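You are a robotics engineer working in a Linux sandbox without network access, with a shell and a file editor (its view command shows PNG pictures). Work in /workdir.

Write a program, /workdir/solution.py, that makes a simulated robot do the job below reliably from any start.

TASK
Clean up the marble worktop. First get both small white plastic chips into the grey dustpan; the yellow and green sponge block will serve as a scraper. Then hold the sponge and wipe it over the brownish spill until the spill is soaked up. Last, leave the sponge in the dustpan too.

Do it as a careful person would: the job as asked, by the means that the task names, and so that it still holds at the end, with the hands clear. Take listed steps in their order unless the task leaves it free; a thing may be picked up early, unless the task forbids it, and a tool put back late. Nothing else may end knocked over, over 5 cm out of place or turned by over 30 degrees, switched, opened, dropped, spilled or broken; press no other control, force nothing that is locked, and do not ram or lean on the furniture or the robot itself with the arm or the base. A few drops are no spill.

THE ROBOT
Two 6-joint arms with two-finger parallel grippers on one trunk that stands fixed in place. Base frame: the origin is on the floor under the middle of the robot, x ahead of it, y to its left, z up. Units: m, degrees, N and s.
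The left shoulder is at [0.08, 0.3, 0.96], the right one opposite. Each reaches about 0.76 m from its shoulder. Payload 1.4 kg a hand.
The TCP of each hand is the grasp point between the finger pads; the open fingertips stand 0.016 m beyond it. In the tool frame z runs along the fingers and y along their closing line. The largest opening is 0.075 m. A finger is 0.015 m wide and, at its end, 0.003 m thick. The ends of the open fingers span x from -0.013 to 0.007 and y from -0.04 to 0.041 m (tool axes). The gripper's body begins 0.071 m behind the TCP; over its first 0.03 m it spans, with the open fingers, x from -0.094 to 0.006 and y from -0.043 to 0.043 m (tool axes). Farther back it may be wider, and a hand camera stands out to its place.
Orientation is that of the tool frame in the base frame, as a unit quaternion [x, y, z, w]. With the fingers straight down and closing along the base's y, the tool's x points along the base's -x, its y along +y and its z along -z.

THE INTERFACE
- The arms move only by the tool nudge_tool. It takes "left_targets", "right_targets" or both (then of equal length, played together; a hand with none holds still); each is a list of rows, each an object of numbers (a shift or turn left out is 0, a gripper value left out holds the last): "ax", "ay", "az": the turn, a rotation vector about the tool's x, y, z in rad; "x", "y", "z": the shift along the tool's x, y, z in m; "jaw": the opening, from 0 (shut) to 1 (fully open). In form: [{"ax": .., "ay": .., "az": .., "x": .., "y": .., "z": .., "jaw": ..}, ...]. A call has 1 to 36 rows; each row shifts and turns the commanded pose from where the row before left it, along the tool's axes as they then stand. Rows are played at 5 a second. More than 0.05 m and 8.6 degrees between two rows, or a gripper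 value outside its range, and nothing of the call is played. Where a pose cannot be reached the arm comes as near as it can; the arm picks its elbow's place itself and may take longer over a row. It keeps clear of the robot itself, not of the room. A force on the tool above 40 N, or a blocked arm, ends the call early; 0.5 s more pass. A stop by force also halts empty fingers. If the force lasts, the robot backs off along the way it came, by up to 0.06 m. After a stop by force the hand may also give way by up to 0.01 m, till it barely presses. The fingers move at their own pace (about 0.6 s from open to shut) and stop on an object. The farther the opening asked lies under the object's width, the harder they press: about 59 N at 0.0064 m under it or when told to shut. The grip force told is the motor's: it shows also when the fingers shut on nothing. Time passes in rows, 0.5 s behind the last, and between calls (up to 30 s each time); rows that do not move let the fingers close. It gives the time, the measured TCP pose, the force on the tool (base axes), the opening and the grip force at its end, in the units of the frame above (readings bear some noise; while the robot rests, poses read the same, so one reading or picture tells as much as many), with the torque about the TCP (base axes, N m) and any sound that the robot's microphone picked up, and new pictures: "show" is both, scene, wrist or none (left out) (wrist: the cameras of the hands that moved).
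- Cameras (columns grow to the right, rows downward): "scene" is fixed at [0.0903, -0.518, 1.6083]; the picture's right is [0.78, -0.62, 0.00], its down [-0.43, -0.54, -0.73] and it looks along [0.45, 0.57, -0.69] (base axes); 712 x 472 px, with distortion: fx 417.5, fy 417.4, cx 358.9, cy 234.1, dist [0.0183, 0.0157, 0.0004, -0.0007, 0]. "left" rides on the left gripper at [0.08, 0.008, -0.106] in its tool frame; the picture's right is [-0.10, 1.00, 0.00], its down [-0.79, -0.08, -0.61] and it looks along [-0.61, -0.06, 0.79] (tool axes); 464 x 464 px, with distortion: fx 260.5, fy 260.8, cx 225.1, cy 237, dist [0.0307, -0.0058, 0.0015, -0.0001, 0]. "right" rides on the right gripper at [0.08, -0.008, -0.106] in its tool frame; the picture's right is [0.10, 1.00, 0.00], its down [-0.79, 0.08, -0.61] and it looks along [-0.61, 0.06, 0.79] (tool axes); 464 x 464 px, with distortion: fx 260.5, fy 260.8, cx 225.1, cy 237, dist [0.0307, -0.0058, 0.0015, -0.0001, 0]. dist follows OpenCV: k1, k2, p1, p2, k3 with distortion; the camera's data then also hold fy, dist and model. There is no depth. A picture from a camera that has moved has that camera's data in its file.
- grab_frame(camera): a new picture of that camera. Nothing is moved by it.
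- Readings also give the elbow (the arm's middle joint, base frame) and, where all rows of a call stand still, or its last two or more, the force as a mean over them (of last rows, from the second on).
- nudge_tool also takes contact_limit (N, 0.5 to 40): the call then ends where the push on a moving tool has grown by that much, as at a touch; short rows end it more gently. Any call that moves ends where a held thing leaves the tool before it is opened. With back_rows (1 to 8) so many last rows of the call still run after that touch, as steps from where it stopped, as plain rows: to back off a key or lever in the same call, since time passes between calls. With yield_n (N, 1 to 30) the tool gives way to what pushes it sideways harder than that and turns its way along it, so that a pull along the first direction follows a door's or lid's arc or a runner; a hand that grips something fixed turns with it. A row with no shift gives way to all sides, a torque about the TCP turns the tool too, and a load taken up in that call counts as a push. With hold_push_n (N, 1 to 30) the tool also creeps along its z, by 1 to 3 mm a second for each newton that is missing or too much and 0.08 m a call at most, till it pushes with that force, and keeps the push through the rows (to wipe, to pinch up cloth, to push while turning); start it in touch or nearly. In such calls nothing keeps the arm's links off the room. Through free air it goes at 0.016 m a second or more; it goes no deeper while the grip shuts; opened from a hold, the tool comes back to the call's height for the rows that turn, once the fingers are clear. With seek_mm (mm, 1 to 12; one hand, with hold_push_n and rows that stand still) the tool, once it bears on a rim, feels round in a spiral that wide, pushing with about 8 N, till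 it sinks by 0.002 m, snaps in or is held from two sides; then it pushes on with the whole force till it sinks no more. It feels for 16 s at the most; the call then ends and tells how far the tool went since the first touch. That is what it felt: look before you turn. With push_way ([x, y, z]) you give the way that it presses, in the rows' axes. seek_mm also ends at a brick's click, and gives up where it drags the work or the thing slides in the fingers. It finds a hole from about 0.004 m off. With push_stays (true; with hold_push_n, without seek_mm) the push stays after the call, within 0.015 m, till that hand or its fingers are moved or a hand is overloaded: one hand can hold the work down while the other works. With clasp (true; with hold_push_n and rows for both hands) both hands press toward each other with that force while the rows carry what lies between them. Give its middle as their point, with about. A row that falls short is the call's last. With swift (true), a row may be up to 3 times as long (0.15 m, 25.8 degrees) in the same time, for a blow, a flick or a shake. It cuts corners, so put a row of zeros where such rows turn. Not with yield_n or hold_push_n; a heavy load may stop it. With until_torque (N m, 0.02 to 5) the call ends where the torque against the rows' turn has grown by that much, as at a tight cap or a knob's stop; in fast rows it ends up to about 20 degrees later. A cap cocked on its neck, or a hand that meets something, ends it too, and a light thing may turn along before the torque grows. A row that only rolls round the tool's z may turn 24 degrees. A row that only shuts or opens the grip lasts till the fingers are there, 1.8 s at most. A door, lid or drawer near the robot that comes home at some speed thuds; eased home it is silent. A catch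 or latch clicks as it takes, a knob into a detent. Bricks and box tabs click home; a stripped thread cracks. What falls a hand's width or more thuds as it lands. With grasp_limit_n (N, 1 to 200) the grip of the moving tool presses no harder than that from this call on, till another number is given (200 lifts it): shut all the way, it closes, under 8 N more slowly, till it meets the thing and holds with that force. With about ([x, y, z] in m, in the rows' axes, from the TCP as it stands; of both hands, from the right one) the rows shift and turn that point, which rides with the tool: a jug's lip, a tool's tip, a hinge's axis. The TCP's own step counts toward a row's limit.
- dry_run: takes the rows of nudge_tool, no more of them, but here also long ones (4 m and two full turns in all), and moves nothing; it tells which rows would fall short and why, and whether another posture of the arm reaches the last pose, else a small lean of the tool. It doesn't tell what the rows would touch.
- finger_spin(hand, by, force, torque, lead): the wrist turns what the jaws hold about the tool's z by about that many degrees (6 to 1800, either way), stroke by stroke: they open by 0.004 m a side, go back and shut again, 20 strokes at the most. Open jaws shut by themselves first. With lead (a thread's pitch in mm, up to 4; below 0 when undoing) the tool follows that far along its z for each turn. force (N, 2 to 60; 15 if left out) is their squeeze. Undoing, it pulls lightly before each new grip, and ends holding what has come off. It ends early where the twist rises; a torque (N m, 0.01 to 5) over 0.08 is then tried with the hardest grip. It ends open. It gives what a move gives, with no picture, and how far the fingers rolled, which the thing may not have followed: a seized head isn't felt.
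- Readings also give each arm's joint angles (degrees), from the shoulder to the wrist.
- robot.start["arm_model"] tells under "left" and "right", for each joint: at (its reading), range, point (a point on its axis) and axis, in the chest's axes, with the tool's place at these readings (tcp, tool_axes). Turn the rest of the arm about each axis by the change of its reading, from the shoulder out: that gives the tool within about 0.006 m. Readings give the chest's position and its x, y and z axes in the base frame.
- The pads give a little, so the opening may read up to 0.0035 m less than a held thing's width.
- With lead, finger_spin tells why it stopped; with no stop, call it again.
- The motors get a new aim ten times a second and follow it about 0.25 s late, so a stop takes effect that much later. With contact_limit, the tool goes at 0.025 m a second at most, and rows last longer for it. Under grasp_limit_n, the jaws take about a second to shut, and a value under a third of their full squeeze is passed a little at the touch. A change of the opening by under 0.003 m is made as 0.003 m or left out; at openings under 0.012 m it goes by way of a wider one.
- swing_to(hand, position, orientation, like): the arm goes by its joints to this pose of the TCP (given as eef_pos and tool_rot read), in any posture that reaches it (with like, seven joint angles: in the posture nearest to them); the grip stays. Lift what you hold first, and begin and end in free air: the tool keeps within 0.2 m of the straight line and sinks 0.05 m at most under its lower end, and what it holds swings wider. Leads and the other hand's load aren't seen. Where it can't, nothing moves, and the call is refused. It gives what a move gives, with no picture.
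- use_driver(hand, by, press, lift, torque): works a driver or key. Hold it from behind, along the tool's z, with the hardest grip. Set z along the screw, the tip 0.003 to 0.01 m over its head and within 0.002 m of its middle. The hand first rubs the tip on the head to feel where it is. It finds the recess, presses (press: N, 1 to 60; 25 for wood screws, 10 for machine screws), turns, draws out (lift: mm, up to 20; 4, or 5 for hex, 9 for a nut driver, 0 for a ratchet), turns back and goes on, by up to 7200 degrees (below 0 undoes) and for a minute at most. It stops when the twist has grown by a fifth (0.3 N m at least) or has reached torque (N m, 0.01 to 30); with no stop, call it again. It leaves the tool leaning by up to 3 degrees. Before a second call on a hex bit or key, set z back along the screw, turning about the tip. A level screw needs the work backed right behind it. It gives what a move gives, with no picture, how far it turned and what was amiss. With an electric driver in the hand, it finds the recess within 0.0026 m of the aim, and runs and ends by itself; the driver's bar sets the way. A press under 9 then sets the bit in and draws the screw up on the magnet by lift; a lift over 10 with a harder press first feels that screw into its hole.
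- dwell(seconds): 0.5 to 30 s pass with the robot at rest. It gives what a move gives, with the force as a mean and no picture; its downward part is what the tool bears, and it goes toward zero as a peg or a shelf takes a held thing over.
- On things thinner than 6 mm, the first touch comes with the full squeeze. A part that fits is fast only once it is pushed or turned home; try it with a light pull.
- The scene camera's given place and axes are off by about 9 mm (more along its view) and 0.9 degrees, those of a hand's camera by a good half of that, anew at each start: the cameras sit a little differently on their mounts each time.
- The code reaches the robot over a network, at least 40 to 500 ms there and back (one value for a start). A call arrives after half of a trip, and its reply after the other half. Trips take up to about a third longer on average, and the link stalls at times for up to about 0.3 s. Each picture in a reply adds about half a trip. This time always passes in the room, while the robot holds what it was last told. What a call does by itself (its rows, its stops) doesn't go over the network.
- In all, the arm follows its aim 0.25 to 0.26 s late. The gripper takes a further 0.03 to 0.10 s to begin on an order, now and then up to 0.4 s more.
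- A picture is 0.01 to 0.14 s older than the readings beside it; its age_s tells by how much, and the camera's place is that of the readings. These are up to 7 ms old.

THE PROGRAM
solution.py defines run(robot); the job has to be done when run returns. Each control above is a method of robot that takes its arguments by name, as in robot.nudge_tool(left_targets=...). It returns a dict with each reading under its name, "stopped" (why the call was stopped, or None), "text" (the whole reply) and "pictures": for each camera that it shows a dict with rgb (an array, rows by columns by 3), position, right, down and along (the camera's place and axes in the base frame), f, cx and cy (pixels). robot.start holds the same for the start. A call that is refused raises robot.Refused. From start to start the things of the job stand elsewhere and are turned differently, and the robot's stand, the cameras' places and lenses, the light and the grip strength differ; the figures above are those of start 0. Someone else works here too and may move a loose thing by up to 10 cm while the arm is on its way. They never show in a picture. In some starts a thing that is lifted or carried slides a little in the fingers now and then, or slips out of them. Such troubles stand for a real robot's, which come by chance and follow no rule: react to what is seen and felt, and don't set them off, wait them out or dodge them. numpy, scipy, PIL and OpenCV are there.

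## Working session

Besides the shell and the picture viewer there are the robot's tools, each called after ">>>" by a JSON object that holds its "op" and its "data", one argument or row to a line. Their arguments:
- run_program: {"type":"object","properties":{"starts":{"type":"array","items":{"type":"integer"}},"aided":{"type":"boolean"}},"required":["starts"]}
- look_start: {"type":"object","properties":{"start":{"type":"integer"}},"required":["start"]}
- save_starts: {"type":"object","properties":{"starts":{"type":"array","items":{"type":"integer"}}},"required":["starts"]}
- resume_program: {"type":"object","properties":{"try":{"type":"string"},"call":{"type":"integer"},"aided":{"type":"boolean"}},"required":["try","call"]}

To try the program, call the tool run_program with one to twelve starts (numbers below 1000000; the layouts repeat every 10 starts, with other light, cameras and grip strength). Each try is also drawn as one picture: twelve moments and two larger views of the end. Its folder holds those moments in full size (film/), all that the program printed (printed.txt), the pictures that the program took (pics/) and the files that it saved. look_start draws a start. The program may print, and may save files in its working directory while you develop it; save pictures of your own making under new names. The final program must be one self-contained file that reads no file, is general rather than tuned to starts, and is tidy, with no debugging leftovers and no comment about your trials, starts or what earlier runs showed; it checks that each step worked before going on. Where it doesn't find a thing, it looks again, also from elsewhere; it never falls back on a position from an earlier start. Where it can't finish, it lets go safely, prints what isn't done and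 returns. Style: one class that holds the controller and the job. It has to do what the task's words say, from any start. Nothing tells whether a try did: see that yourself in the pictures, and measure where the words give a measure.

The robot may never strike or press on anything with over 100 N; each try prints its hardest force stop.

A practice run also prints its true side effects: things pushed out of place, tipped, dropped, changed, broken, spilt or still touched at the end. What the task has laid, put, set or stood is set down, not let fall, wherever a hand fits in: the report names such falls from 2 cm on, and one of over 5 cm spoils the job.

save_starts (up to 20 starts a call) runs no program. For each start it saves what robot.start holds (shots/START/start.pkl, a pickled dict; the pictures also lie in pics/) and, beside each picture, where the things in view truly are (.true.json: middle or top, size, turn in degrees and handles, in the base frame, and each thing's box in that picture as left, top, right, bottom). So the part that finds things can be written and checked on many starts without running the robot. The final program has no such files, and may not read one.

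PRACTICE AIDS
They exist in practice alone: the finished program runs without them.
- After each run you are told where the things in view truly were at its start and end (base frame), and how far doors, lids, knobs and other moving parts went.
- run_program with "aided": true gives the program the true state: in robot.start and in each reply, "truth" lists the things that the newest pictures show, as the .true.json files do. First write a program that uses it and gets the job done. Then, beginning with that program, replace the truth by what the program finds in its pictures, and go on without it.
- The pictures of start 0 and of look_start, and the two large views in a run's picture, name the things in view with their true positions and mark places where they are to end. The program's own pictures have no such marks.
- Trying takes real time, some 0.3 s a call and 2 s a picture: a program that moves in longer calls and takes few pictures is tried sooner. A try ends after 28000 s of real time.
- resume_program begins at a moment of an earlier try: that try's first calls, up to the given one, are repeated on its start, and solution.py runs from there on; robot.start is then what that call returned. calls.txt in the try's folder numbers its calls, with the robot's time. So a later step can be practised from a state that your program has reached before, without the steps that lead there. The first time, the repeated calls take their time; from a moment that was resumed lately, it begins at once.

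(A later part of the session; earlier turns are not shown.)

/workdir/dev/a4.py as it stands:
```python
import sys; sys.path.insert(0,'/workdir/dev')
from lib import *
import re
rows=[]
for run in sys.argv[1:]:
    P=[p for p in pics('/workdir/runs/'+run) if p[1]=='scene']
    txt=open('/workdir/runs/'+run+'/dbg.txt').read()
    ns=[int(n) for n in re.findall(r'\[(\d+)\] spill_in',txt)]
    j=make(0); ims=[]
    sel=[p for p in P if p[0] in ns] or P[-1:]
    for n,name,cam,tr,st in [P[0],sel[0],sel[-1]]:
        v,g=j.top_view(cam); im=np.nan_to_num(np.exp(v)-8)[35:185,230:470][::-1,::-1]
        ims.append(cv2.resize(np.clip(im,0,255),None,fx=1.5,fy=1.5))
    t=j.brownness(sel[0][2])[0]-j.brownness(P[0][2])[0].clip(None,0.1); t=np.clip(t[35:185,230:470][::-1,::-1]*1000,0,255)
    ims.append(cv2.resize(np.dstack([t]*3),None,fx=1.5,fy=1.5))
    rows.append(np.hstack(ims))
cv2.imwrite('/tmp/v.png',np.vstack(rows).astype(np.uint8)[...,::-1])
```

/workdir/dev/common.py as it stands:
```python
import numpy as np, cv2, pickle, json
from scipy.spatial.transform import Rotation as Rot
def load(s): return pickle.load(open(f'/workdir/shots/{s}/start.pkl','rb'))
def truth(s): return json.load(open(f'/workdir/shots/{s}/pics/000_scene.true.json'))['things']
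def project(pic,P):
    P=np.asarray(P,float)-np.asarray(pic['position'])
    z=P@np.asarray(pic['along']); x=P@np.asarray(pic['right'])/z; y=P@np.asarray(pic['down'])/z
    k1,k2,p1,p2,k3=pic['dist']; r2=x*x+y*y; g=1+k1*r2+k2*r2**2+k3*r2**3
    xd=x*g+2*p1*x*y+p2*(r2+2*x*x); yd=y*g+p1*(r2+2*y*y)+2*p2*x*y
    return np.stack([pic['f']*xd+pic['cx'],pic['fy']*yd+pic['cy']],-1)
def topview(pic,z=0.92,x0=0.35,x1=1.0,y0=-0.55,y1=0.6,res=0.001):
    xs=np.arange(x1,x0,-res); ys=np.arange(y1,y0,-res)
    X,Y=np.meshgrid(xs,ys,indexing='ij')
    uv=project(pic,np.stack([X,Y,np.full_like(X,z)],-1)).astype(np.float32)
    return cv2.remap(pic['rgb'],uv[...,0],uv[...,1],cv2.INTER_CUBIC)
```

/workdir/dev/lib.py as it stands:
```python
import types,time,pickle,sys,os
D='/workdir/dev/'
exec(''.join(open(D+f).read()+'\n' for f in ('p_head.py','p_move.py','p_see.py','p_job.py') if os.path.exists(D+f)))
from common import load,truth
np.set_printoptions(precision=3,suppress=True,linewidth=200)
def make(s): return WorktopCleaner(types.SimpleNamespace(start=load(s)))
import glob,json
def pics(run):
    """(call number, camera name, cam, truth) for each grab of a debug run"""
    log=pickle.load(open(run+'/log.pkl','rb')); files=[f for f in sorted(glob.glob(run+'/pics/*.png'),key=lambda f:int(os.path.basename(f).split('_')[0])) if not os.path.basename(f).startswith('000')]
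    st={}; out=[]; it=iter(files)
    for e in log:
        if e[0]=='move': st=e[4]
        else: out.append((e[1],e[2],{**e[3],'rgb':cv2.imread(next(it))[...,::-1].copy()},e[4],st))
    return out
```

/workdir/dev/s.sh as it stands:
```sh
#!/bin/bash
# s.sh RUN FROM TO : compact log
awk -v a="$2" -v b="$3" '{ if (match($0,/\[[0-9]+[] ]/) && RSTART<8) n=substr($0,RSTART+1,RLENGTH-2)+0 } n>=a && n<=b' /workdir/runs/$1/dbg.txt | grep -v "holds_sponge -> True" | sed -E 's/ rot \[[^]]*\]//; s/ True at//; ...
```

```bash
cd /workdir/dev; ./s.sh 019_start11 95 150 | grep -v '^ *\[[0-9]*\] [lr] '; echo; ./s.sh 019_start31 85 430 | grep -v '^ *\[[0-9]*\] [lr] ' | grep -E 'scrape_once|corner|chips_in|handover|sponge' | cut -c1-130 | head -90
```

```text
 [100] jaws -> 0.075 
 T dustpa [0.6, 0.05, 0.952] -103.0 0 [0.92, 0.984] C=[0.586 -0.01 0.952]
 [104] find_pan -> [0.591 -0.01 76.25] 0.45 
 [104] handover_spot -> [0.527 -0.12 -30.] 
 [104] handover_spot -> [0.527 -0.12 -30.] 
 [104] handover_spot -> [0.527 -0.12 -30.] 
[105] chips_in -> ([0.545 -0.379 0.92], [0.636 -0.288 0.92]) 
[106] handover_spot -> [0.527 -0.12 -30.] 
[106 160s] place_sponge left 0.5275 -0.12 -30
 [106 160s] take_sponge left ((45, 0.026))
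 [110] sight_sponge -> {at=[0.567 0.448 0.92], yaw=189.3, lean=[-0.004 0.004], standing=False, whole=True, misfit=0.001806, doubt=0.001821} 
 [110 168s] grip_sponge left 9.326 (45, 0.026)
 [112] sight_sponge -> {at=[0.567 0.448 0.92], yaw=9.332, lean=[-0. 0.001], standing=False, whole=True, misfit=0.00207, doubt=0.001993} 
 [114] jaws -> 0.039 
 T sponge [0.566, 0.441, 0.955] 0.975
 T sponge [0.53, -0.105, 0.961] 0.981
 [122 186s] let_go left
 [123] jaws -> 0.075 
 T sponge [0.535, -0.111, 0.939] 0.959
 [126] sight_sponge -> {at=[0.526 -0.128 0.924], yaw=149.2, lean=[-0.071 0.015], standing=False, whole=True, misfit=0.002932, doubt=0.003662} 
[128 197s] align_scene_camera right
 [129] sponge_in -> {at=[0.531 -0.113 0.92], yaw=148.5, lean=[0. 0.], standing=False, whole=True, misfit=0.008494, doubt=0.007994} 
 [133] sight_sponge -> {at=[0.534 -0.106 0.92], yaw=150.2, lean=[-0.164 0.106], standing=False, whole=True, misfit=0.002348, doubt=0.004085} 
 [136] sponge_in -> {at=[0.531 -0.113 0.92], yaw=148.6, lean=[0. 0.], standing=False, whole=True, misfit=0.00863, doubt=0.008122} 
 [137] find_edge -> [0.005 0.499] 
[138] find_pan -> [0.585 -0.002 75.75] 0.48 
[139 211s] take_sponge right ((42, 0.012), (45, 0.012), (45, 0.026), (45, 0.037))
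 [143] sight_sponge -> {at=[0.533 -0.11 0.92], yaw=-31.65, lean=[-0.008 0.009], standing=False, whole=True, misfit=0.002441, doubt=0.002512} 
 [143 219s] grip_sponge right -31.65 (42, 0.012)
 [145] sight_sponge -> {at=[0.534 -0.108 0.921], yaw=-32.14, lean=[-0.001 -0.005], standing=False, whole=True, misfit=0.003067, doubt=0.003147} 
 [148] jaws -> 0.0364 
 T sponge [0.533, -0.113, 0.967] 0.988
[150 229s] lookout right <(12, 3)>

 [96] handover_spot -> [0.527 -0.125 -30.] 
 [96] handover_spot -> [0.527 -0.125 -30.] 
[97] chips_in -> ([0.641 -0.282 0.92], [0.551 -0.374 0.92]) 
[98] handover_spot -> [0.527 -0.125 -30.] 
[98 134s] place_sponge left 0.527 -0.125 -30
 [98 134s] take_sponge left ((45, 0.026))
 [102] sight_sponge -> {at=[0.566 0.448 0.92], yaw=10.08, lean=[-0.007 0.008], standing=False, whole=True, misfit=0.001981, doubt=
 [102 139s] grip_sponge left 10.08 (45, 0.026)
 [104] sight_sponge -> {at=[0.566 0.449 0.92], yaw=9.029, lean=[0.003 0.005], standing=False, whole=True, misfit=0.004535, doubt=0
 T sponge [0.565, 0.442, 0.961] 0.98
 T sponge [0.53, -0.109, 0.961] 0.981
 T sponge [0.535, -0.112, 0.94] 0.96
 [120] sight_sponge -> {at=[0.528 -0.132 0.927], yaw=149.3, lean=[-0.09 -0.01], standing=False, whole=True, misfit=0.003619, doubt
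 [123] sponge_in -> {at=[0.538 -0.107 0.92], yaw=150.4, lean=[0. 0.], standing=False, whole=True, misfit=0.007405, doubt=0.006969}
 T sponge [0.534, -0.112, 0.94] 0.96
 [127] sight_sponge -> {at=[0.534 -0.105 0.92], yaw=-29.4, lean=[-0.172 0.085], standing=False, whole=True, misfit=0.002219, doubt
 [130] sponge_in -> {at=[0.537 -0.107 0.92], yaw=150.5, lean=[0. 0.], standing=False, whole=True, misfit=0.007074, doubt=0.006657}
[133 182s] take_sponge right ((42, 0.012), (45, 0.012), (45, 0.026), (45, 0.037))
 [137] sight_sponge -> {at=[0.531 -0.11 0.92], yaw=149, lean=[-0.009 0.012], standing=False, whole=True, misfit=0.002466, doubt=0.
 [137 189s] grip_sponge right -30.98 (42, 0.012)
 [140] sight_sponge -> {at=[0.532 -0.108 0.922], yaw=-31.2, lean=[-0.001 -0.006], standing=False, whole=True, misfit=0.003026, dou
 [142] sight_sponge -> {at=[0.531 -0.107 0.921], yaw=-31.08, lean=[-0.001 -0.01], standing=False, whole=True, misfit=0.002502, dou
 T sponge [0.529, -0.115, 0.966] 0.987
 T sponge [0.57, -0.519, 0.952] 0.974
[153] chips_in -> ([0.637 -0.28 0.92], [0.547 -0.372 0.92]) 
[153 206s] scrape_once [0.637 -0.28 0.92] <(23, 3)>
 T sponge [0.639, -0.348, 0.969] 0.989
 T sponge [0.588, -0.062, 0.975] 0.996
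 T sponge [0.566, -0.522, 0.971] 0.992
 T corner [0.592, -0.017, 0.932] 30.0 1 [0.924, 0.94]
 [181] chips_in -> ([0.547 -0.372 0.92], [0.595 -0.012 0.92]) 
[181 254s] scrape_once [0.547 -0.372 0.92] <(23, 3)>
 T sponge [0.504, -0.425, 0.97] 0.991
 T sponge [0.586, -0.073, 0.977] 0.998
 T sponge [0.566, -0.522, 0.967] 0.987
 T corner [0.59, -0.012, 0.932] 19.0 1 [0.924, 0.94]
 T corner [0.595, -0.027, 0.932] 17.0 1 [0.924, 0.94]
 [209] chips_in -> ([0.591 -0.006 0.92], [0.561 -0.421 0.92]) 
[209 301s] scrape_once [0.561 -0.421 0.92] <(23, 3)>
 T sponge [0.555, -0.48, 0.972] 0.992
 T sponge [0.582, -0.074, 0.977] 0.998
 T sponge [0.566, -0.52, 0.967] 0.987
 T corner [0.59, -0.011, 0.932] 19.0 1 [0.924, 0.94]
 [238] chips_in -> ([0.592 -0.005 0.92], [0.561 -0.416 0.92]) 
[238 348s] scrape_once [0.561 -0.416 0.92] <(23, 3)>
 T sponge [0.553, -0.477, 0.97] 0.99
 T sponge [0.586, -0.072, 0.973] 0.994
 T sponge [0.565, -0.521, 0.967] 0.987
 T corner [0.59, -0.01, 0.932] 19.0 1 [0.924, 0.94]
 T corner [0.595, -0.026, 0.932] 17.0 1 [0.924, 0.94]
 [266] chips_in -> ([0.592 -0.005 0.92], [0.56 -0.418 0.92]) 
[266 395s] scrape_once [0.56 -0.418 0.92] <(23, 3)>
 T sponge [0.551, -0.478, 0.969] 0.989
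 T sponge [0.584, -0.071, 0.975] 0.996
 T sponge [0.568, -0.52, 0.967] 0.987
 T corner [0.59, -0.01, 0.932] 18.0 1 [0.924, 0.94]
 T corner [0.595, -0.026, 0.932] 16.0 1 [0.924, 0.94]
 [295] chips_in -> ([0.592 -0.004 0.92], [0.564 -0.416 0.92]) 
[295] handover_spot -> [0.527 -0.1 -30.] 
[295 442s] place_sponge right 0.527 -0.1 -30
 T sponge [0.527, -0.109, 0.97] 0.991
 T sponge [0.527, -0.112, 0.94] 0.959
 [304] sight_sponge -> {at=[0.522 -0.108 0.92], yaw=151.6, lean=[-0.003 0.013], standing=False, whole=True, misfit=0.002405, doubt
[306 461s] place_sponge left 0.567 0.45 10
 [306 461s] take_sponge left ((36, 0.012), (42, 0.012), (30, 0.012), (45, 0.012))
 [310] sight_sponge -> {at=[0.524 -0.13 0.926], yaw=-26.27, lean=[-0. 0.032], standing=False, whole=True, misfit=0.002987, doubt=0
 [315] sight_sponge -> {at=[0.522 -0.129 0.924], yaw=-27.04, lean=[0.001 -0.006], standing=False, whole=True, misfit=0.002512, dou
 [315 473s] grip_sponge left -27.04 (45, 0.037)
 [318] sight_sponge -> {at=[0.521 -0.132 0.922], yaw=-27.74, lean=[-0. -0.002], standing=False, whole=True, misfit=0.003602, doubt
 [320] sight_sponge -> {at=[0.522 -0.131 0.922], yaw=-27.55, lean=[0. -0.002], standing=False, whole=True, misfit=0.003599, doubt=
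 T sponge [0.523, -0.111, 0.968] 0.99
 T sponge [0.565, 0.447, 0.972] 0.993
 T sponge [0.563, 0.444, 0.936] 0.952
 [334] sight_sponge -> {at=[0.565 0.451 0.92], yaw=13.64, lean=[0.076 0.041], standing=False, whole=True, misfit=0.002087, doubt=0
 T corner [0.59, -0.048, 0.932] -45.0 1 [0.924, 0.94]
 T corner [0.579, -0.06, 0.932] -47.0 1 [0.924, 0.94]
 T corner [0.622, -0.054, 0.932] -63.0 0 [0.924, 0.94]
 T corner [0.607, -0.061, 0.932] -64.0 0 [0.924, 0.94]
[372] chips_in -> ([0.625 -0.048 0.92], [0.609 -0.056 0.92]) 
[373 561s] take_sponge left ((45, 0.026))
 [377] sight_sponge -> {at=[0.564 0.452 0.92], yaw=13.76, lean=[0.006 0.002], standing=False, whole=True, misfit=0.001906, doubt=0
 [377 567s] grip_sponge left 13.76 (45, 0.026)
 [381] sight_sponge -> {at=[0.564 0.45 0.921], yaw=12.41, lean=[0.001 0.008], standing=False, whole=True, misfit=0.004535, doubt=0
 T sponge [0.563, 0.445, 0.958] 0.977
 T sponge [0.584, 0.127, 0.961] 0.98
 T sponge [0.58, 0.165, 0.967] 0.988
 T sponge [0.571, 0.442, 0.968] 0.987
 T sponge [0.586, 0.127, 0.961] 0.981
 T sponge [0.586, 0.164, 0.981] 1.0
 T sponge [0.569, 0.444, 0.971] 0.99
```

```bash
cd /workdir/dev; cat a7.py a8.py; rm -f /tmp/v.png; python3 a7.py 019_start31 209 238; ls ../runs/019_start31/pics | grep -E '^(097|209|238)'
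```

```text
# a7.py RUN call... : crop around pan with chip spots
import sys; sys.path.insert(0,'/workdir/dev')
from lib import *
run=sys.argv[1]; P={p[0]:p for p in pics('/workdir/runs/'+run) if p[1]=='scene'}
j=make(int(run.split('start')[1])%10); rows=[]
for n in map(int,sys.argv[2:]):
    cam=P[n][2]
    c=project(cam,[0.58,-0.03,TOP]).astype(int); x0,y0=max(c[0]-110,0),max(c[1]-90,0)
    im=cv2.resize(cam['rgb'][y0:y0+180,x0:x0+220],None,fx=3,fy=3,interpolation=cv2.INTER_CUBIC)
    sp=j.chip_spots(cam,(0.40,-0.55),(0.72,0.15))[:9]
    print(n,[(round(float(s),2),p[:2].round(3).tolist()) for s,p in sp])
    for s,p in sp:
        q=((project(cam,p+CHIP[2]*UP)-[x0,y0]+.5)*3).astype(int); cv2.putText(im,'%.2f'%s,(int(q[0])+8,int(q[1])-8),0,0.45,(255,0,0),1); cv2.circle(im,tuple(map(int,q)),2,(255,0,0),-1)
    rows.append(im)
cv2.imwrite('/tmp/v.png',np.hstack(rows)[...,::-1])
# a8.py RUN call... : pictures of these calls side by side (scene cropped)
import sys; sys.path.insert(0,'/workdir/dev')
from lib import *
run=sys.argv[1]; P={p[0]:p for p in pics('/workdir/runs/'+run)}; rows=[]
for n in map(int,sys.argv[2:]):
    cam=P[n][2]; im=cam['rgb']
    if P[n][1]=='scene':
        c=project(cam,[0.55,-0.05,TOP]).astype(int); x0,y0=max(c[0]-90,0),max(c[1]-90,0); im=im[y0:y0+180,x0:x0+180]
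    im=cv2.resize(im,(340,340),interpolation=cv2.INTER_CUBIC); cv2.putText(im,str(n),(5,15),0,0.5,(255,0,0),1); rows.append(im)
while len(rows)%4 and len(rows)>4: rows.append(rows[0]*0)
cv2.imwrite('/tmp/v.png',np.vstack([np.hstack(rows[i:i+4]) for i in range(0,len(rows),4)])[...,::-1])
209 [(0.5, [0.599, 0.016]), (0.23, [0.658, 0.137]), (0.17, [0.644, 0.138])]
238 [(0.5, [0.6, 0.017]), (0.18, [0.645, 0.139]), (0.13, [0.658, 0.137])]
209_scene.json
209_scene.png
```

```bash
cd /workdir/dev; cat lib.py; cat > a9.py <<'E'
# a9.py RUN call... : whole scene pictures
import sys; sys.path.insert(0,'/workdir/dev')
from lib import *
run=sys.argv[1]; P={p[0]:p for p in pics('/workdir/runs/'+run)}
ims=[P[int(n)][2]['rgb'] for n in sys.argv[2:]]
ims=[cv2.resize(im,(712,472)) if im.shape[1]!=712 else im for im in ims]
if len(ims)%2: ims.append(ims[0]*0)
cv2.imwrite('/tmp/v.png',np.vstack([np.hstack(ims[i:i+2]) for i in range(0,len(ims),2)])[...,::-1])
E
python3 a9.py 019_start31 97 209
```

```text
import types,time,pickle,sys,os
D='/workdir/dev/'
exec(''.join(open(D+f).read()+'\n' for f in ('p_head.py','p_move.py','p_see.py','p_job.py') if os.path.exists(D+f)))
from common import load,truth
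np.set_printoptions(precision=3,suppress=True,linewidth=200)
def make(s): return WorktopCleaner(types.SimpleNamespace(start=load(s)))
import glob,json
def pics(run):
    """(call number, camera name, cam, truth) for each grab of a debug run"""
    log=pickle.load(open(run+'/log.pkl','rb')); files=[f for f in sorted(glob.glob(run+'/pics/*.png'),key=lambda f:int(os.path.basename(f).split('_')[0])) if not os.path.basename(f).startswith('000')]
    st={}; out=[]; it=iter(files)
    for e in log:
        if e[0]=='move': st=e[4]
        else: out.append((e[1],e[2],{**e[3],'rgb':cv2.imread(next(it))[...,::-1].copy()},e[4],st))
    return out
```

View /tmp/v.png

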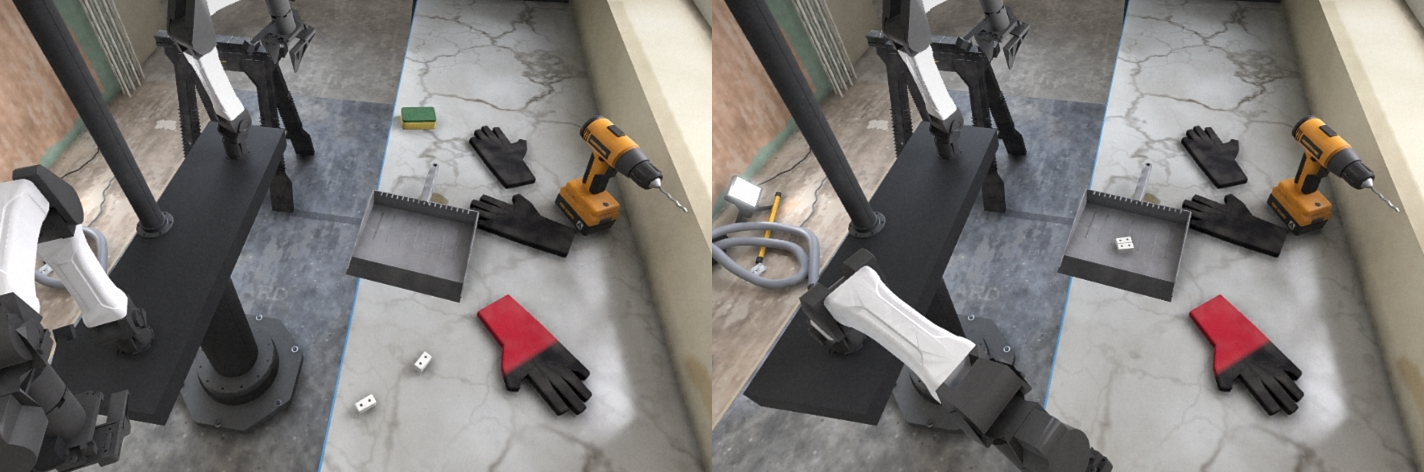

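```bash
cd /workdir/dev; grep -n 'take_sponge\|place_sponge\|move_pan\|wipe ' ../runs/019_start24/dbg.txt | cut -c1-110; rm -f /tmp/v.png; python3 a4.py 019_start11 019_start19 019_start20 019_start22 019_start23 019_start24
```

```text
40:[37 43s] place_sponge left 0.5185 0.45 10
41: [37 43s] take_sponge left ((36, 0.012), (42, 0.012), (30, 0.012), (22, 0.012))
66:[56 66s] move_pan 
112:[93 129s] place_sponge left 0.4985 -0.1 -15
113: [93 129s] take_sponge left ((42, 0.012), (45, 0.012), (45, 0.026))
164:[138 186s] take_sponge right ((42, 0.012), (45, 0.012), (45, 0.026), (45, 0.037))
262:[211 310s] place_sponge right 0.499 -0.1 -15
285:[230 338s] take_sponge right ((42, 0.012), (45, 0.012), (45, 0.026), (45, 0.037))
306:[244 355s] place_sponge right 0.499 -0.1 -15
320:[255 372s] place_sponge left 0.519 0.45 10
321: [255 372s] take_sponge left ((36, 0.012), (42, 0.012), (30, 0.012), (22, 0.012))
355:[283 407s] move_pan 
406:[324 474s] take_sponge left ((45, 0.012), (45, 0.026))
419:[334 488s] wipe <(1725, 3)>
440:[350 519s] wipe <(774, 3)>
462:[366 546s] place_sponge left 0.5411 -0.07699 -14.75
```

View /tmp/v.png

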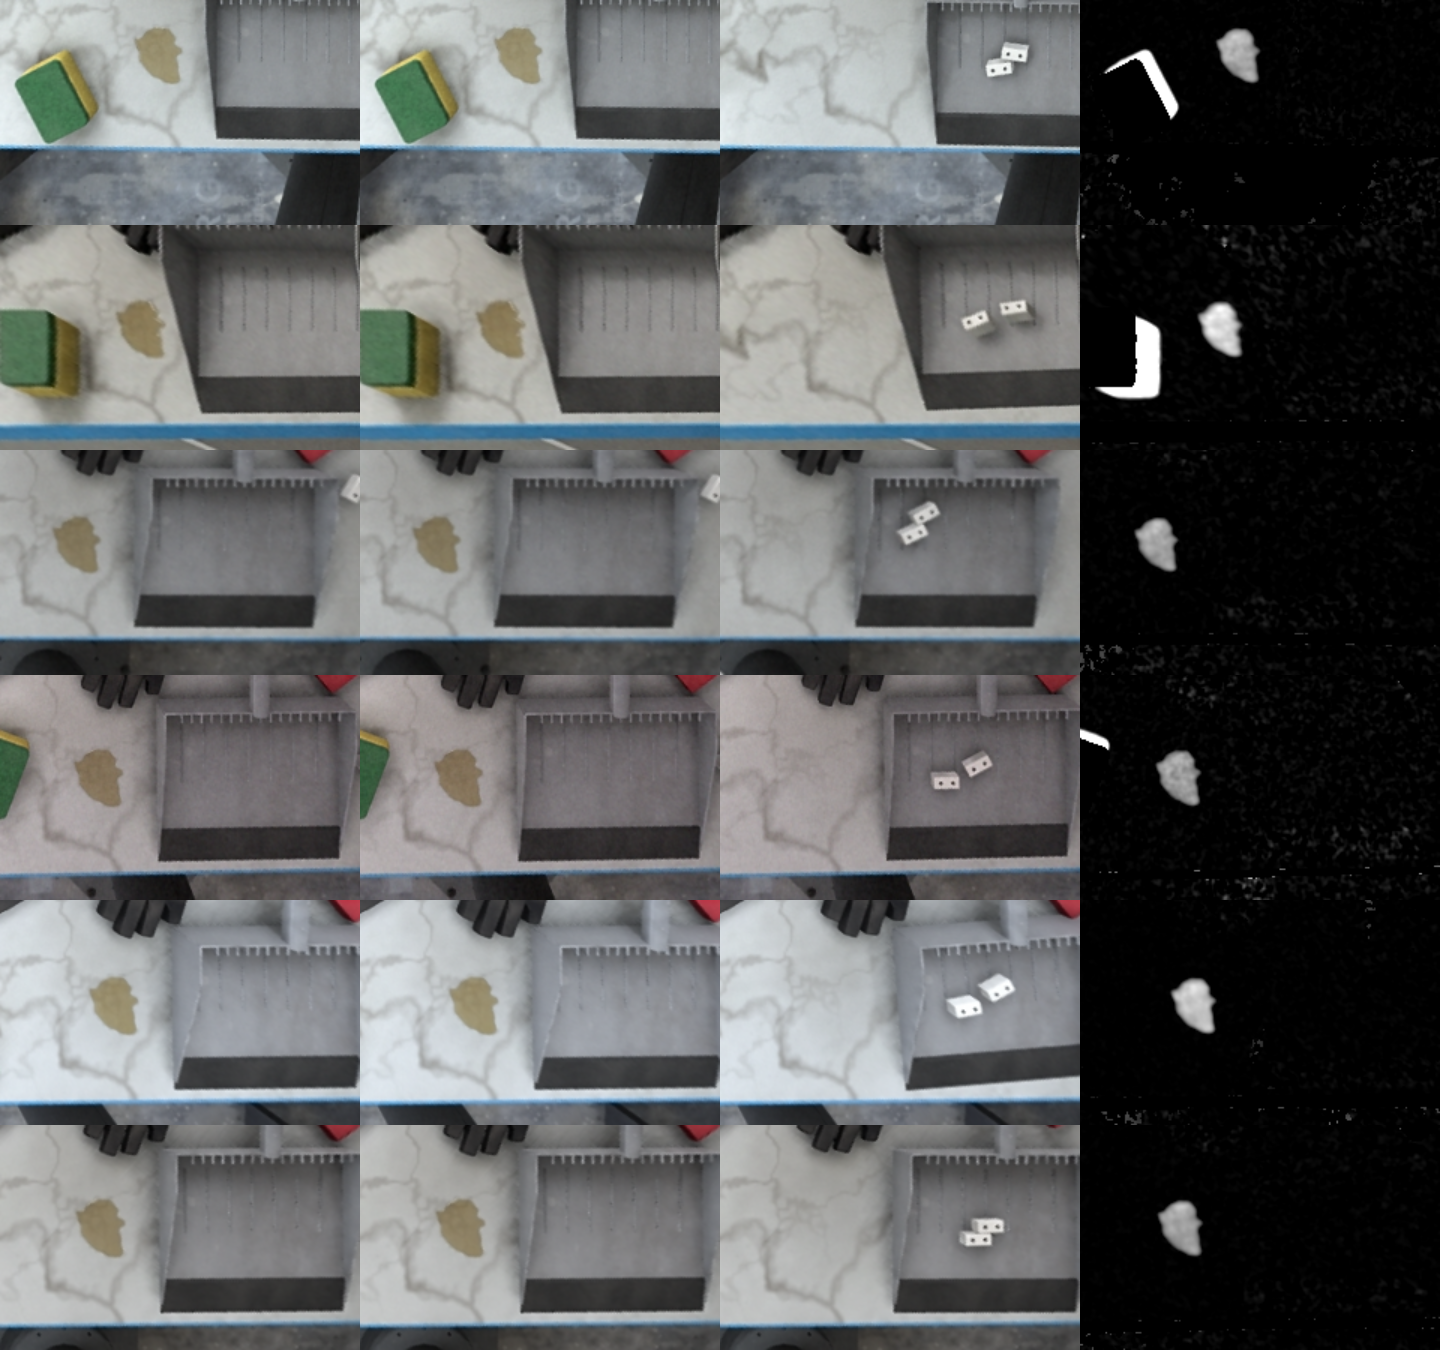

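```bash
cd /workdir/dev; cat > a10.py <<'E'
import pickle,glob,numpy as np,re,sys
for run in sorted(glob.glob('/workdir/runs/01[1-9]_*')+glob.glob('/workdir/runs/02*')):
    try: log=pickle.load(open(run+'/log.pkl','rb')); txt=open(run+'/dbg.txt').read()
    except Exception: continue
    def first(k):
        m=re.search(r'\[(\d+) \d+s\] '+k,txt); return int(m.group(1)) if m else 10**6
    lim={'sponge':first('grip_sponge'),'dustpan':first('lift_pan_along'),'corner block':first('scrape_once')}
    seen={}
    out=[]
    for e in log:
        if e[0]!='pic' or not e[4]: continue
        for t in e[4]:
            n=t['name']
            if n in lim and e[1]<=lim[n]:
                c=np.array(t['centre'][:2]); s=seen.setdefault(n,[])
                if all(np.linalg.norm(c-x)>0.006 for x in s):
                    s.append(c)
                    if len(s)>(2 if n=='corner block' else 1): out.append((e[1],n,c.tolist(),s[0].tolist()))
    if out: print(run[-12:],out)
print('done')
E
python3 a10.py
```

```text
s/011_start1 [(41, 'sponge', [0.566, 0.442], [0.571, 0.269])]
s/011_start2 [(42, 'sponge', [0.509, 0.454], [0.587, 0.327])]
s/011_start3 [(47, 'sponge', [0.513, 0.451], [0.502, 0.409]), (101, 'sponge', [0.497, -0.074], [0.502, 0.409]), (134, 'sponge', [0.511, -0.445], [0.502, 0.409]), (142, 'sponge', [0.552, -0.385], [0.502, 0.409]), (146, 'sponge', [0.552, -0.363], [0.502, 0.409]), (148, 'sponge', [0.537, -0.302], [0.502, 0.409]), (150, 'sponge', [0.528, -0.249], [0.502, 0.409]), (152, 'sponge', [0.522, -0.195], [0.502, 0.409]), (154, 'sponge', [0.521, -0.142], [0.502, 0.409]), (156, 'sponge', [0.509, -0.089], [0.502, 0.409]), (158, 'sponge', [0.551, -0.03], [0.502, 0.409]), (160, 'sponge', [0.554, -0.039], [0.502, 0.409]), (163, 'sponge', [0.535, 0.044], [0.502, 0.409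]), (166, 'sponge', [0.536, 0.034], [0.502, 0.409]), (181, 'sponge', [0.622, -0.357], [0.502, 0.409]), (184, 'sponge', [0.614, -0.335], [0.502, 0.409]), (186, 'sponge', [0.587, -0.269], [0.502, 0.409]), (188, 'sponge', [0.565, -0.206], [0.502, 0.409]), (190, 'sponge', [0.542, -0.142], [0.502, 0.409]), (192, 'sponge', [0.527, -0.093], [0.502, 0.409]), (194, 'sponge', [0.567, -0.034], [0.502, 0.409]), (196, 'sponge', [0.57, -0.045], [0.502, 0.409]), (199, 'sponge', [0.55, 0.041], [0.502, 0.409]), (202, 'sponge', [0.551, 0.029], [0.502, 0.409]), (220, 'sponge', [0.505, -0.071], [0.502, 0.409]), (303, 'sponge', [0.588, 0.19], [0.502, 0.409]), (306, 'sponge', [0.62, 0.228], [0.502, 0.409]), (316, 'sponge', [0.593, 0.035], [0.502, 0.409])]
s/011_start4 [(42, 'sponge', [0.503, 0.448], [0.565, 0.408]), (96, 'sponge', [0.495, -0.058], [0.565, 0.408]), (127, 'sponge', [0.516, -0.45], [0.565, 0.408]), (135, 'sponge', [0.59, -0.215], [0.565, 0.408]), (139, 'sponge', [0.587, -0.194], [0.565, 0.408]), (141, 'sponge', [0.558, -0.126], [0.565, 0.408]), (143, 'sponge', [0.538, -0.08], [0.565, 0.408]), (145, 'sponge', [0.572, -0.023], [0.565, 0.408]), (147, 'sponge', [0.577, -0.037], [0.565, 0.408]), (150, 'sponge', [0.543, 0.053], [0.565, 0.408]), (154, 'sponge', [0.546, 0.044], [0.565, 0.408]), (169, 'sponge', [0.431, -0.27], [0.565, 0.408]), (173, 'sponge', [0.446, -0.247], [0.565, 0.408]), (175, 'sponge', [0.477, -0.199], [0.565, 0.408]), (177, 'sponge', [0.499, -0.133], [0.565, 0.408]), (179, 'sponge', [0.5, -0.068], [0.565, 0.408]), (181, 'sponge', [0.542, -0.015], [0.565, 0.408]), (183, 'sponge', [0.544, -0.03], [0.565, 0.408]), (186, 'sponge', [0.535, 0.063], [0.565, 0.408]), (189, 'sponge', [0.535, 0.049], [0.565, 0.408])]
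s/011_start5 [(41, 'sponge', [0.513, 0.453], [0.496, 0.407]), (94, 'sponge', [0.518, 0.447], [0.496, 0.407]), (97, 'sponge', [0.501, 0.465], [0.496, 0.407]), (117, 'sponge', [0.498, 0.49], [0.496, 0.407]), (145, 'sponge', [0.481, 0.497], [0.496, 0.407]), (162, 'sponge', [0.5, -0.079], [0.496, 0.407]), (195, 'sponge', [0.516, -0.444], [0.496, 0.407]), (203, 'sponge', [0.624, -0.379], [0.496, 0.407]), (206, 'sponge', [0.632, -0.356], [0.496, 0.407]), (208, 'sponge', [0.64, -0.294], [0.496, 0.407]), (210, 'sponge', [0.643, -0.234], [0.496, 0.407]), (212, 'sponge', [0.637, -0.176], [0.496, 0.407]), (214, 'sponge', [0.607, -0.116], [0.496, 0.407]), (216, 'sponge', [0.579, -0.059], [0.496, 0.407]), (218, 'sponge', [0.589, 0.009], [0.496, 0.407]), (220, 'sponge', [0.596, 0.0], [0.496, 0.407]), (223, 'sponge', [0.566, 0.06], [0.496, 0.407]), (227, 'sponge', [0.566, 0.05], [0.496, 0.407]), (243, 'sponge', [0.539, -0.056], [0.496, 0.407]), (248, 'sponge', [0.544, -0.027], [0.496, 0.407]), (250, 'sponge', [0.55, -0.007], [0.496, 0.407]), (252, 'sponge', [0.557, -0.013], [0.496, 0.407]), (255, 'sponge', [0.522, 0.049], [0.496, 0.407]), (259, 'sponge', [0.529, 0.042], [0.496, 0.407]), (271, 'sponge', [0.507, -0.076], [0.496, 0.407]), (291, 'sponge', [0.503, -0.061], [0.496, 0.407]), (297, 'sponge', [0.449, -0.034], [0.496, 0.407])]
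s/011_start6 [(45, 'sponge', [0.511, 0.447], [0.576, 0.402]), (102, 'sponge', [0.503, -0.062], [0.576, 0.402]), (136, 'sponge', [0.511, -0.453], [0.576, 0.402]), (144, 'sponge', [0.422, -0.308], [0.576, 0.402]), (147, 'sponge', [0.435, -0.284], [0.576, 0.402]), (149, 'sponge', [0.471, -0.24], [0.576, 0.402]), (151, 'sponge', [0.492, -0.186], [0.576, 0.402]), (153, 'sponge', [0.497, -0.126], [0.576, 0.402]), (155, 'sponge', [0.492, -0.085], [0.576, 0.402]), (157, 'sponge', [0.537, -0.028], [0.576, 0.402]), (159, 'sponge', [0.541, -0.046], [0.576, 0.402]), (162, 'sponge', [0.53, 0.057], [0.576, 0.402]), (165, 'sponge', [0.532, 0.044], [0.576, 0.402]), (181, 'sponge', [0.455, -0.189], [0.576, 0.402]), (185, 'sponge', [0.467, -0.168], [0.576, 0.402]), (189, 'sponge', [0.501, -0.083], [0.576, 0.402]), (191, 'sponge', [0.542, -0.034], [0.576, 0.402]), (193, 'sponge', [0.546, -0.039], [0.576, 0.402]), (197, 'sponge', [0.523, 0.052], [0.576, 0.402]), (201, 'sponge', [0.525, 0.04], [0.576, 0.402]), (217, 'sponge', [0.481, -0.109], [0.576, 0.402]), (228, 'sponge', [0.535, 0.052], [0.576, 0.402]), (231, 'sponge', [0.533, 0.038], [0.576, 0.402]), (246, 'sponge', [0.67, -0.369], [0.576, 0.402]), (250, 'sponge', [0.664, -0.339], [0.576, 0.402]), (252, 'sponge', [0.657, -0.286], [0.576, 0.402]), (254, 'sponge', [0.631, -0.234], [0.576, 0.402]), (256, 'sponge', [0.591, -0.184], [0.576, 0.402]), (258, 'sponge', [0.557, -0.14], [0.576, 0.402]), (260, 'sponge', [0.526, -0.088], [0.576, 0.402]), (262, 'sponge', [0.567, -0.031], [0.576, 0.402]), (264, 'sponge', [0.57, -0.049], [0.576, 0.402]), (267, 'sponge', [0.56, 0.039], [0.576, 0.402]), (270, 'sponge', [0.561, 0.025], [0.576, 0.402]), (286, 'sponge', [0.653, -0.372], [0.576, 0.402]), (291, 'sponge', [0.65, -0.343], [0.576, 0.402]), (293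, 'sponge', [0.646, -0.297], [0.576, 0.402]), (295, 'sponge', [0.626, -0.246], [0.576, 0.402]), (297, 'sponge', [0.599, -0.194], [0.576, 0.402]), (299, 'sponge', [0.571, -0.148], [0.576, 0.402]), (301, 'sponge', [0.544, -0.098], [0.576, 0.402]), (303, 'sponge', [0.571, -0.04], [0.576, 0.402]), (305, 'sponge', [0.579, -0.057], [0.576, 0.402]), (308, 'sponge', [0.544, 0.043], [0.576, 0.402]), (311, 'sponge', [0.549, 0.031], [0.576, 0.402]), (326, 'sponge', [0.663, -0.288], [0.576, 0.402]), (331, 'sponge', [0.654, -0.263], [0.576, 0.402]), (333, 'sponge', [0.639, -0.213], [0.576, 0.402]), (335, 'sponge', [0.598, -0.164], [0.576, 0.402]), (337, 'sponge', [0.558, -0.126], [0.576, 0.402]), (364, 'sponge', [0.646, -0.282], [0.576, 0.402]), (369, 'sponge', [0.632, -0.257], [0.576, 0.402]), (371, 'sponge', [0.605, -0.206], [0.576, 0.402]), (396, 'sponge', [0.503, -0.068], [0.576, 0.402]), (422, 'sponge', [0.517, 0.446], [0.576, 0.402]), (481, 'sponge', [0.562, 0.181], [0.576, 0.402]), (486, 'sponge', [0.616, 0.226], [0.576, 0.402]), (497, 'sponge', [0.603, 0.042], [0.576, 0.402])]
s/011_start7 [(46, 'sponge', [0.506, 0.451], [0.561, 0.324]), (102, 'sponge', [0.493, -0.067], [0.561, 0.324]), (135, 'sponge', [0.513, -0.448], [0.561, 0.324]), (143, 'sponge', [0.426, -0.309], [0.561, 0.324]), (146, 'sponge', [0.44, -0.292], [0.561, 0.324]), (148, 'sponge', [0.471, -0.243], [0.561, 0.324]), (150, 'sponge', [0.49, -0.186], [0.561, 0.324]), (152, 'sponge', [0.496, -0.128], [0.561, 0.324]), (154, 'sponge', [0.493, -0.086], [0.561, 0.324]), (156, 'sponge', [0.537, -0.03], [0.561, 0.324]), (158, 'sponge', [0.538, -0.045], [0.561, 0.324]), (161, 'sponge', [0.524, 0.05], [0.561, 0.324]), (164, 'sponge', [0.525, 0.038], [0.561, 0.324]), (179, 'sponge', [0.522, -0.397], [0.561, 0.324]), (183,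 'sponge', [0.524, -0.372], [0.561, 0.324]), (185, 'sponge', [0.521, -0.311], [0.561, 0.324]), (187, 'sponge', [0.519, -0.256], [0.561, 0.324]), (189, 'sponge', [0.527, -0.203], [0.561, 0.324]), (191, 'sponge', [0.523, -0.146], [0.561, 0.324]), (193, 'sponge', [0.512, -0.091], [0.561, 0.324]), (195, 'sponge', [0.564, -0.032], [0.561, 0.324]), (197, 'sponge', [0.565, -0.049], [0.561, 0.324]), (200, 'sponge', [0.554, 0.028], [0.561, 0.324]), (203, 'sponge', [0.554, 0.016], [0.561, 0.324]), (214, 'sponge', [0.501, -0.071], [0.561, 0.324]), (309, 'sponge', [0.554, 0.164], [0.561, 0.324]), (313, 'sponge', [0.611, 0.225], [0.561, 0.324]), (323, 'sponge', [0.536, -0.071], [0.561, 0.324]), (334, 'sponge', [0.553, -0.076], [0.561, 0.324]), (338, 'sponge', [0.567, -0.078], [0.561, 0.324])]
s/011_start8 [(48, 'sponge', [0.516, 0.451], [0.496, 0.41]), (104, 'sponge', [0.513, -0.073], [0.496, 0.41]), (136, 'sponge', [0.511, -0.447], [0.496, 0.41]), (144, 'sponge', [0.532, -0.247], [0.496, 0.41]), (148, 'sponge', [0.532, -0.221], [0.496, 0.41]), (150, 'sponge', [0.532, -0.173], [0.496, 0.41]), (152, 'sponge', [0.539, -0.13], [0.496, 0.41]), (154, 'sponge', [0.535, -0.087], [0.496, 0.41]), (156, 'sponge', [0.561, -0.03], [0.496, 0.41]), (158, 'sponge', [0.57, -0.04], [0.496, 0.41]), (161, 'sponge', [0.529, 0.054], [0.496, 0.41]), (164, 'sponge', [0.532, 0.044], [0.496, 0.41]), (179, 'sponge', [0.435, -0.082], [0.496, 0.41]), (183, 'sponge', [0.46, -0.059], [0.496, 0.41]), (185, 'sponge', [0.476, -0.026], [0.496, 0.41]), (187, 'sponge', [0.481, -0.04], [0.496, 0.41]), (190, 'sponge', [0.466, 0.05], [0.496, 0.41]), (193, 'sponge', [0.465, 0.036], [0.496, 0.41]), (204, 'sponge', [0.499, -0.066], [0.496, 0.41]), (230, 'sponge', [0.51, 0.451], [0.496, 0.41]), (287, 'sponge', [0.527, 0.2], [0.496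, 0.41]), (292, 'sponge', [0.607, 0.245], [0.496, 0.41]), (297, 'sponge', [0.514, 0.612], [0.496, 0.41]), (302, 'sponge', [0.55, -0.025], [0.496, 0.41])]
s/011_start9 [(41, 'sponge', [0.515, 0.448], [0.526, 0.254]), (98, 'sponge', [0.502, -0.068], [0.526, 0.254]), (133, 'sponge', [0.505, -0.449], [0.526, 0.254]), (141, 'sponge', [0.648, -0.351], [0.526, 0.254]), (147, 'sponge', [0.638, -0.322], [0.526, 0.254]), (149, 'sponge', [0.616, -0.261], [0.526, 0.254]), (151, 'sponge', [0.588, -0.197], [0.526, 0.254]), (153, 'sponge', [0.56, -0.136], [0.526, 0.254]), (155, 'sponge', [0.539, -0.089], [0.526, 0.254]), (157, 'sponge', [0.563, -0.03], [0.526, 0.254]), (159, 'sponge', [0.571, -0.045], [0.526, 0.254]), (163, 'sponge', [0.531, 0.049], [0.526, 0.254]), (167, 'sponge', [0.535, 0.041], [0.526, 0.254]), (182, 'sponge', [0.462, -0.129], [0.526, 0.254]), (186, 'sponge', [0.484, -0.104], [0.526, 0.254]), (188, 'sponge', [0.533, -0.028], [0.526, 0.254]), (190, 'sponge', [0.538, -0.046], [0.526, 0.254]), (193, 'sponge', [0.516, 0.054], [0.526, 0.254]), (196, 'sponge', [0.517, 0.042], [0.526, 0.254])]
s/012_start1 [(44, 'sponge', [0.565, 0.443], [0.571, 0.269])]
s/013_start6 [(52, 'sponge', [0.511, 0.444], [0.576, 0.402]), (133, 'sponge', [0.492, -0.088], [0.576, 0.402]), (138, 'sponge', [0.498, -0.093], [0.576, 0.402]), (164, 'sponge', [0.515, -0.453], [0.576, 0.402]), (172, 'sponge', [0.413, -0.299], [0.576, 0.402]), (177, 'sponge', [0.42, -0.292], [0.576, 0.402]), (179, 'sponge', [0.43, -0.282], [0.576, 0.402]), (181, 'sponge', [0.458, -0.245], [0.576, 0.402]), (189, 'sponge', [0.509, -0.45], [0.576, 0.402]), (197, 'sponge', [0.441, -0.282], [0.576, 0.402]), (202, 'sponge', [0.45, -0.275], [0.576, 0.402]), (204, 'sponge', [0.482, -0.224], [0.576, 0.402]), (206, 'sponge', [0.508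, -0.186], [0.576, 0.402]), (208, 'sponge', [0.537, -0.136], [0.576, 0.402]), (210, 'sponge', [0.579, -0.09], [0.576, 0.402]), (214, 'sponge', [0.573, -0.021], [0.576, 0.402]), (216, 'sponge', [0.558, -0.016], [0.576, 0.402]), (234, 'sponge', [0.65, -0.372], [0.576, 0.402]), (243, 'sponge', [0.652, -0.353], [0.576, 0.402]), (245, 'sponge', [0.649, -0.299], [0.576, 0.402]), (247, 'sponge', [0.625, -0.246], [0.576, 0.402]), (249, 'sponge', [0.573, -0.188], [0.576, 0.402]), (251, 'sponge', [0.55, -0.153], [0.576, 0.402]), (253, 'sponge', [0.575, -0.1], [0.576, 0.402]), (255, 'sponge', [0.585, -0.094], [0.576, 0.402]), (257, 'sponge', [0.588, -0.019], [0.576, 0.402]), (259, 'sponge', [0.575, -0.014], [0.576, 0.402]), (272, 'sponge', [0.482, -0.106], [0.576, 0.402]), (303, 'sponge', [0.517, 0.444], [0.576, 0.402]), (409, 'sponge', [0.523, 0.164], [0.576, 0.402]), (417, 'sponge', [0.499, 0.219], [0.576, 0.402]), (424, 'sponge', [0.53, 0.177], [0.576, 0.402]), (440, 'sponge', [0.573, 0.048], [0.576, 0.402]), (447, 'sponge', [0.579, 0.048], [0.576, 0.402])]
s/013_start7 [(51, 'sponge', [0.508, 0.451], [0.561, 0.324]), (130, 'sponge', [0.472, -0.117], [0.561, 0.324]), (165, 'sponge', [0.513, -0.448], [0.561, 0.324]), (173, 'sponge', [0.426, -0.307], [0.561, 0.324]), (180, 'sponge', [0.434, -0.302], [0.561, 0.324]), (182, 'sponge', [0.475, -0.249], [0.561, 0.324]), (184, 'sponge', [0.5, -0.202], [0.561, 0.324]), (186, 'sponge', [0.529, -0.148], [0.561, 0.324]), (188, 'sponge', [0.564, -0.107], [0.561, 0.324]), (190, 'sponge', [0.569, -0.102], [0.561, 0.324]), (192, 'sponge', [0.576, -0.026], [0.561, 0.324]), (194, 'sponge', [0.56, -0.019], [0.561, 0.324]), (213, 'sponge', [0.523, -0.396], [0.561, 0.324]), (220, 'sponge', [0.53, -0.381], [0.561, 0.324]), (222, 'sponge', [0.528, -0.314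], [0.561, 0.324]), (224, 'sponge', [0.524, -0.255], [0.561, 0.324]), (226, 'sponge', [0.53, -0.205], [0.561, 0.324]), (228, 'sponge', [0.529, -0.16], [0.561, 0.324]), (252, 'sponge', [0.483, -0.11], [0.561, 0.324]), (355, 'sponge', [0.527, 0.17], [0.561, 0.324]), (362, 'sponge', [0.5, 0.216], [0.561, 0.324]), (386, 'sponge', [0.559, 0.033], [0.561, 0.324])]
s/013_start9 [(46, 'sponge', [0.514, 0.446], [0.526, 0.254]), (120, 'sponge', [0.47, -0.114], [0.526, 0.254]), (126, 'sponge', [0.476, -0.119], [0.526, 0.254]), (151, 'sponge', [0.506, -0.453], [0.526, 0.254]), (159, 'sponge', [0.62, -0.352], [0.526, 0.254]), (164, 'sponge', [0.623, -0.341], [0.526, 0.254]), (166, 'sponge', [0.633, -0.298], [0.526, 0.254]), (168, 'sponge', [0.589, -0.245], [0.526, 0.254]), (170, 'sponge', [0.509, -0.211], [0.526, 0.254]), (172, 'sponge', [0.535, -0.169], [0.526, 0.254]), (174, 'sponge', [0.544, -0.166], [0.526, 0.254]), (176, 'sponge', [0.549, -0.083], [0.526, 0.254]), (178, 'sponge', [0.534, -0.08], [0.526, 0.254]), (194, 'sponge', [0.444, -0.181], [0.526, 0.254]), (199, 'sponge', [0.47, -0.165], [0.526, 0.254]), (201, 'sponge', [0.492, -0.145], [0.526, 0.254]), (205, 'sponge', [0.502, -0.075], [0.526, 0.254]), (207, 'sponge', [0.494, -0.071], [0.526, 0.254]), (220, 'sponge', [0.465, -0.119], [0.526, 0.254])]
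done
```

```bash
cd /workdir/dev; cat > a11.py <<'E'
import glob,re,sys
for run in sorted(sum((glob.glob('/workdir/runs/%s_*'%p) for p in sys.argv[1:]),[])):
    L=open(run+'/dbg.txt').read().split('\n'); out=[]
    for i,l in enumerate(L):
        m=re.search(r'\[(\d+) \d+s\] lift_pan_along (\w)\w+ \(([^)]*)\)',l)
        if not m: continue
        blk=[]
        for k in L[i+1:]:
            blk.append(k)
            if 'jaws -> 0.07' in k: break
        j=[n for n,k in enumerate(blk) if 'jaws ->' in k][0]
        prev=[k for k in blk[:j] if ' err ' in k][-1]
        ez=re.search(r'err \[([^\]]*)\]',prev).group(1).split()[-1]
        w=blk[j].split('->')[1].strip()
        lost=any(re.search(r' w 0\.0$| w 0\.000\d$',k) for k in blk[j:])
        out.append(f"{m.group(2)}({m.group(3)}) ez{ez} w{w[3:]}{' LOST' if lost else ''}")
    s=re.search(r"sinks.*?float64\((-?[\d.]{1,6}).*?float64\((-?[\d.]{1,6})",L[-2])
    if any('LOST' in o for o in out) or len(out)>4: print(run[-11:],s and s.groups(),' | '.join(out))
E
python3 a11.py 015 016 019
```

```text
/015_start1 ('0.02', '0.0144') l(0.095, 45) ez2. w029 | r(0.115, 38) ez3. w026 | r(0.11, 44) ez1. w026 | l(0.095, 45) ez-2. w029 LOST | l(0.095, 45) ez-3. w029
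/015_start4 ('0.0080', '0.0125') l(0.13, 36) ez4. w027 | r(0.13, 36) ez0. w027 | r(0.13, 36) ez-1. w027 | l(0.13, 36) ez-4. w027 | l(0.13, 36) ez-1. w027 | r(0.13, 36) ez-5. w027 | r(0.13, 36) ez1. w027 | l(0.13, 36) ez-4. w027 | l(0.13, 36) ez-2. w027 | r(0.13, 36) ez-5. w027 | r(0.13, 36) ez-3. w027 | l(0.13, 36) ez-0. w027
/015_start8 ('0.0068', '-0.0002') l(0.13, 36) ez0. w028 | r(0.115, 38) ez6. w028 | r(0.13, 43) ez4. w028 LOST | r(0.13, 43) ez5. w028 | l(0.13, 36) ez-2. w028
016_start10 ('0.0075', '0.0033') l(0.13, 36) ez-3. w027 | r(0.115, 38) ez-5. w027 | r(0.13, 43) ez2. w027 | l(0.13, 36) ez1. w027 | l(0.13, 36) ez4. w027 | r(0.115, 38) ez4. w027 | r(0.13, 43) ez2. w027 | l(0.13, 36) ez0. w027
016_start14 ('0.0115', '0.0124') l(0.13, 36) ez-1. w027 | r(0.13, 36) ez2. w027 | r(0.13, 36) ez-6. w027 LOST | l(0.13, 36) ez-4. w027
016_start15 ('-0.0057', '0.0088') l(0.13, 36) ez4. w027 | r(0.13, 36) ez-2. w027 | r(0.13, 36) ez-2. w027 | l(0.13, 36) ez1. w027 | l(0.13, 36) ez1. w027 | r(0.13, 36) ez5. w027 | r(0.13, 36) ez-3. w027 | l(0.13, 36) ez-1. w027 | l(0.13, 36) ez5. w027 | r(0.13, 36) ez1. w027 | r(0.13, 36) ez-1. w027 | l(0.13, 36) ez1. w027
016_start16 ('0.0192', '0.0013') l(0.13, 36) ez-6. w029 LOST | r(0.13, 36) ez-1. w029 | r(0.13, 36) ez1. w029 | l(0.13, 36) ez-1. w029
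016_start17 ('0.0035', '0.0062') l(0.13, 36) ez6. w027 | r(0.13, 36) ez-4. w027 | r(0.115, 38) ez-4. w027 | l(0.13, 36) ez-1. w027 | l(0.13, 36) ez5. w027 | r(0.13, 36) ez4. w027 | r(0.13, 36) ez2. w027 | l(0.13, 36) ez-2. w027 | l(0.13, 36) ez1. w027 | r(0.13, 36) ez2. w027 | r(0.13, 36) ez-1. w027 | l(0.13, 36) ez-1. w027
019_start11 ('0.02', '0.0143') l(0.095, 45) ez0. w028 | r(0.115, 38) ez3. w028 | r(0.11, 44) ez0. w028 LOST | r(0.095, 45) ez7. w028 | l(0.095, 45) ez-1. w029
019_start24 ('0.0081', '0.0127') l(0.13, 43) ez-1. w027 LOST | r(0.11, 44) ez1. w027 | r(0.13, 36) ez3. w027 | l(0.13, 36) ez-2. w027
```

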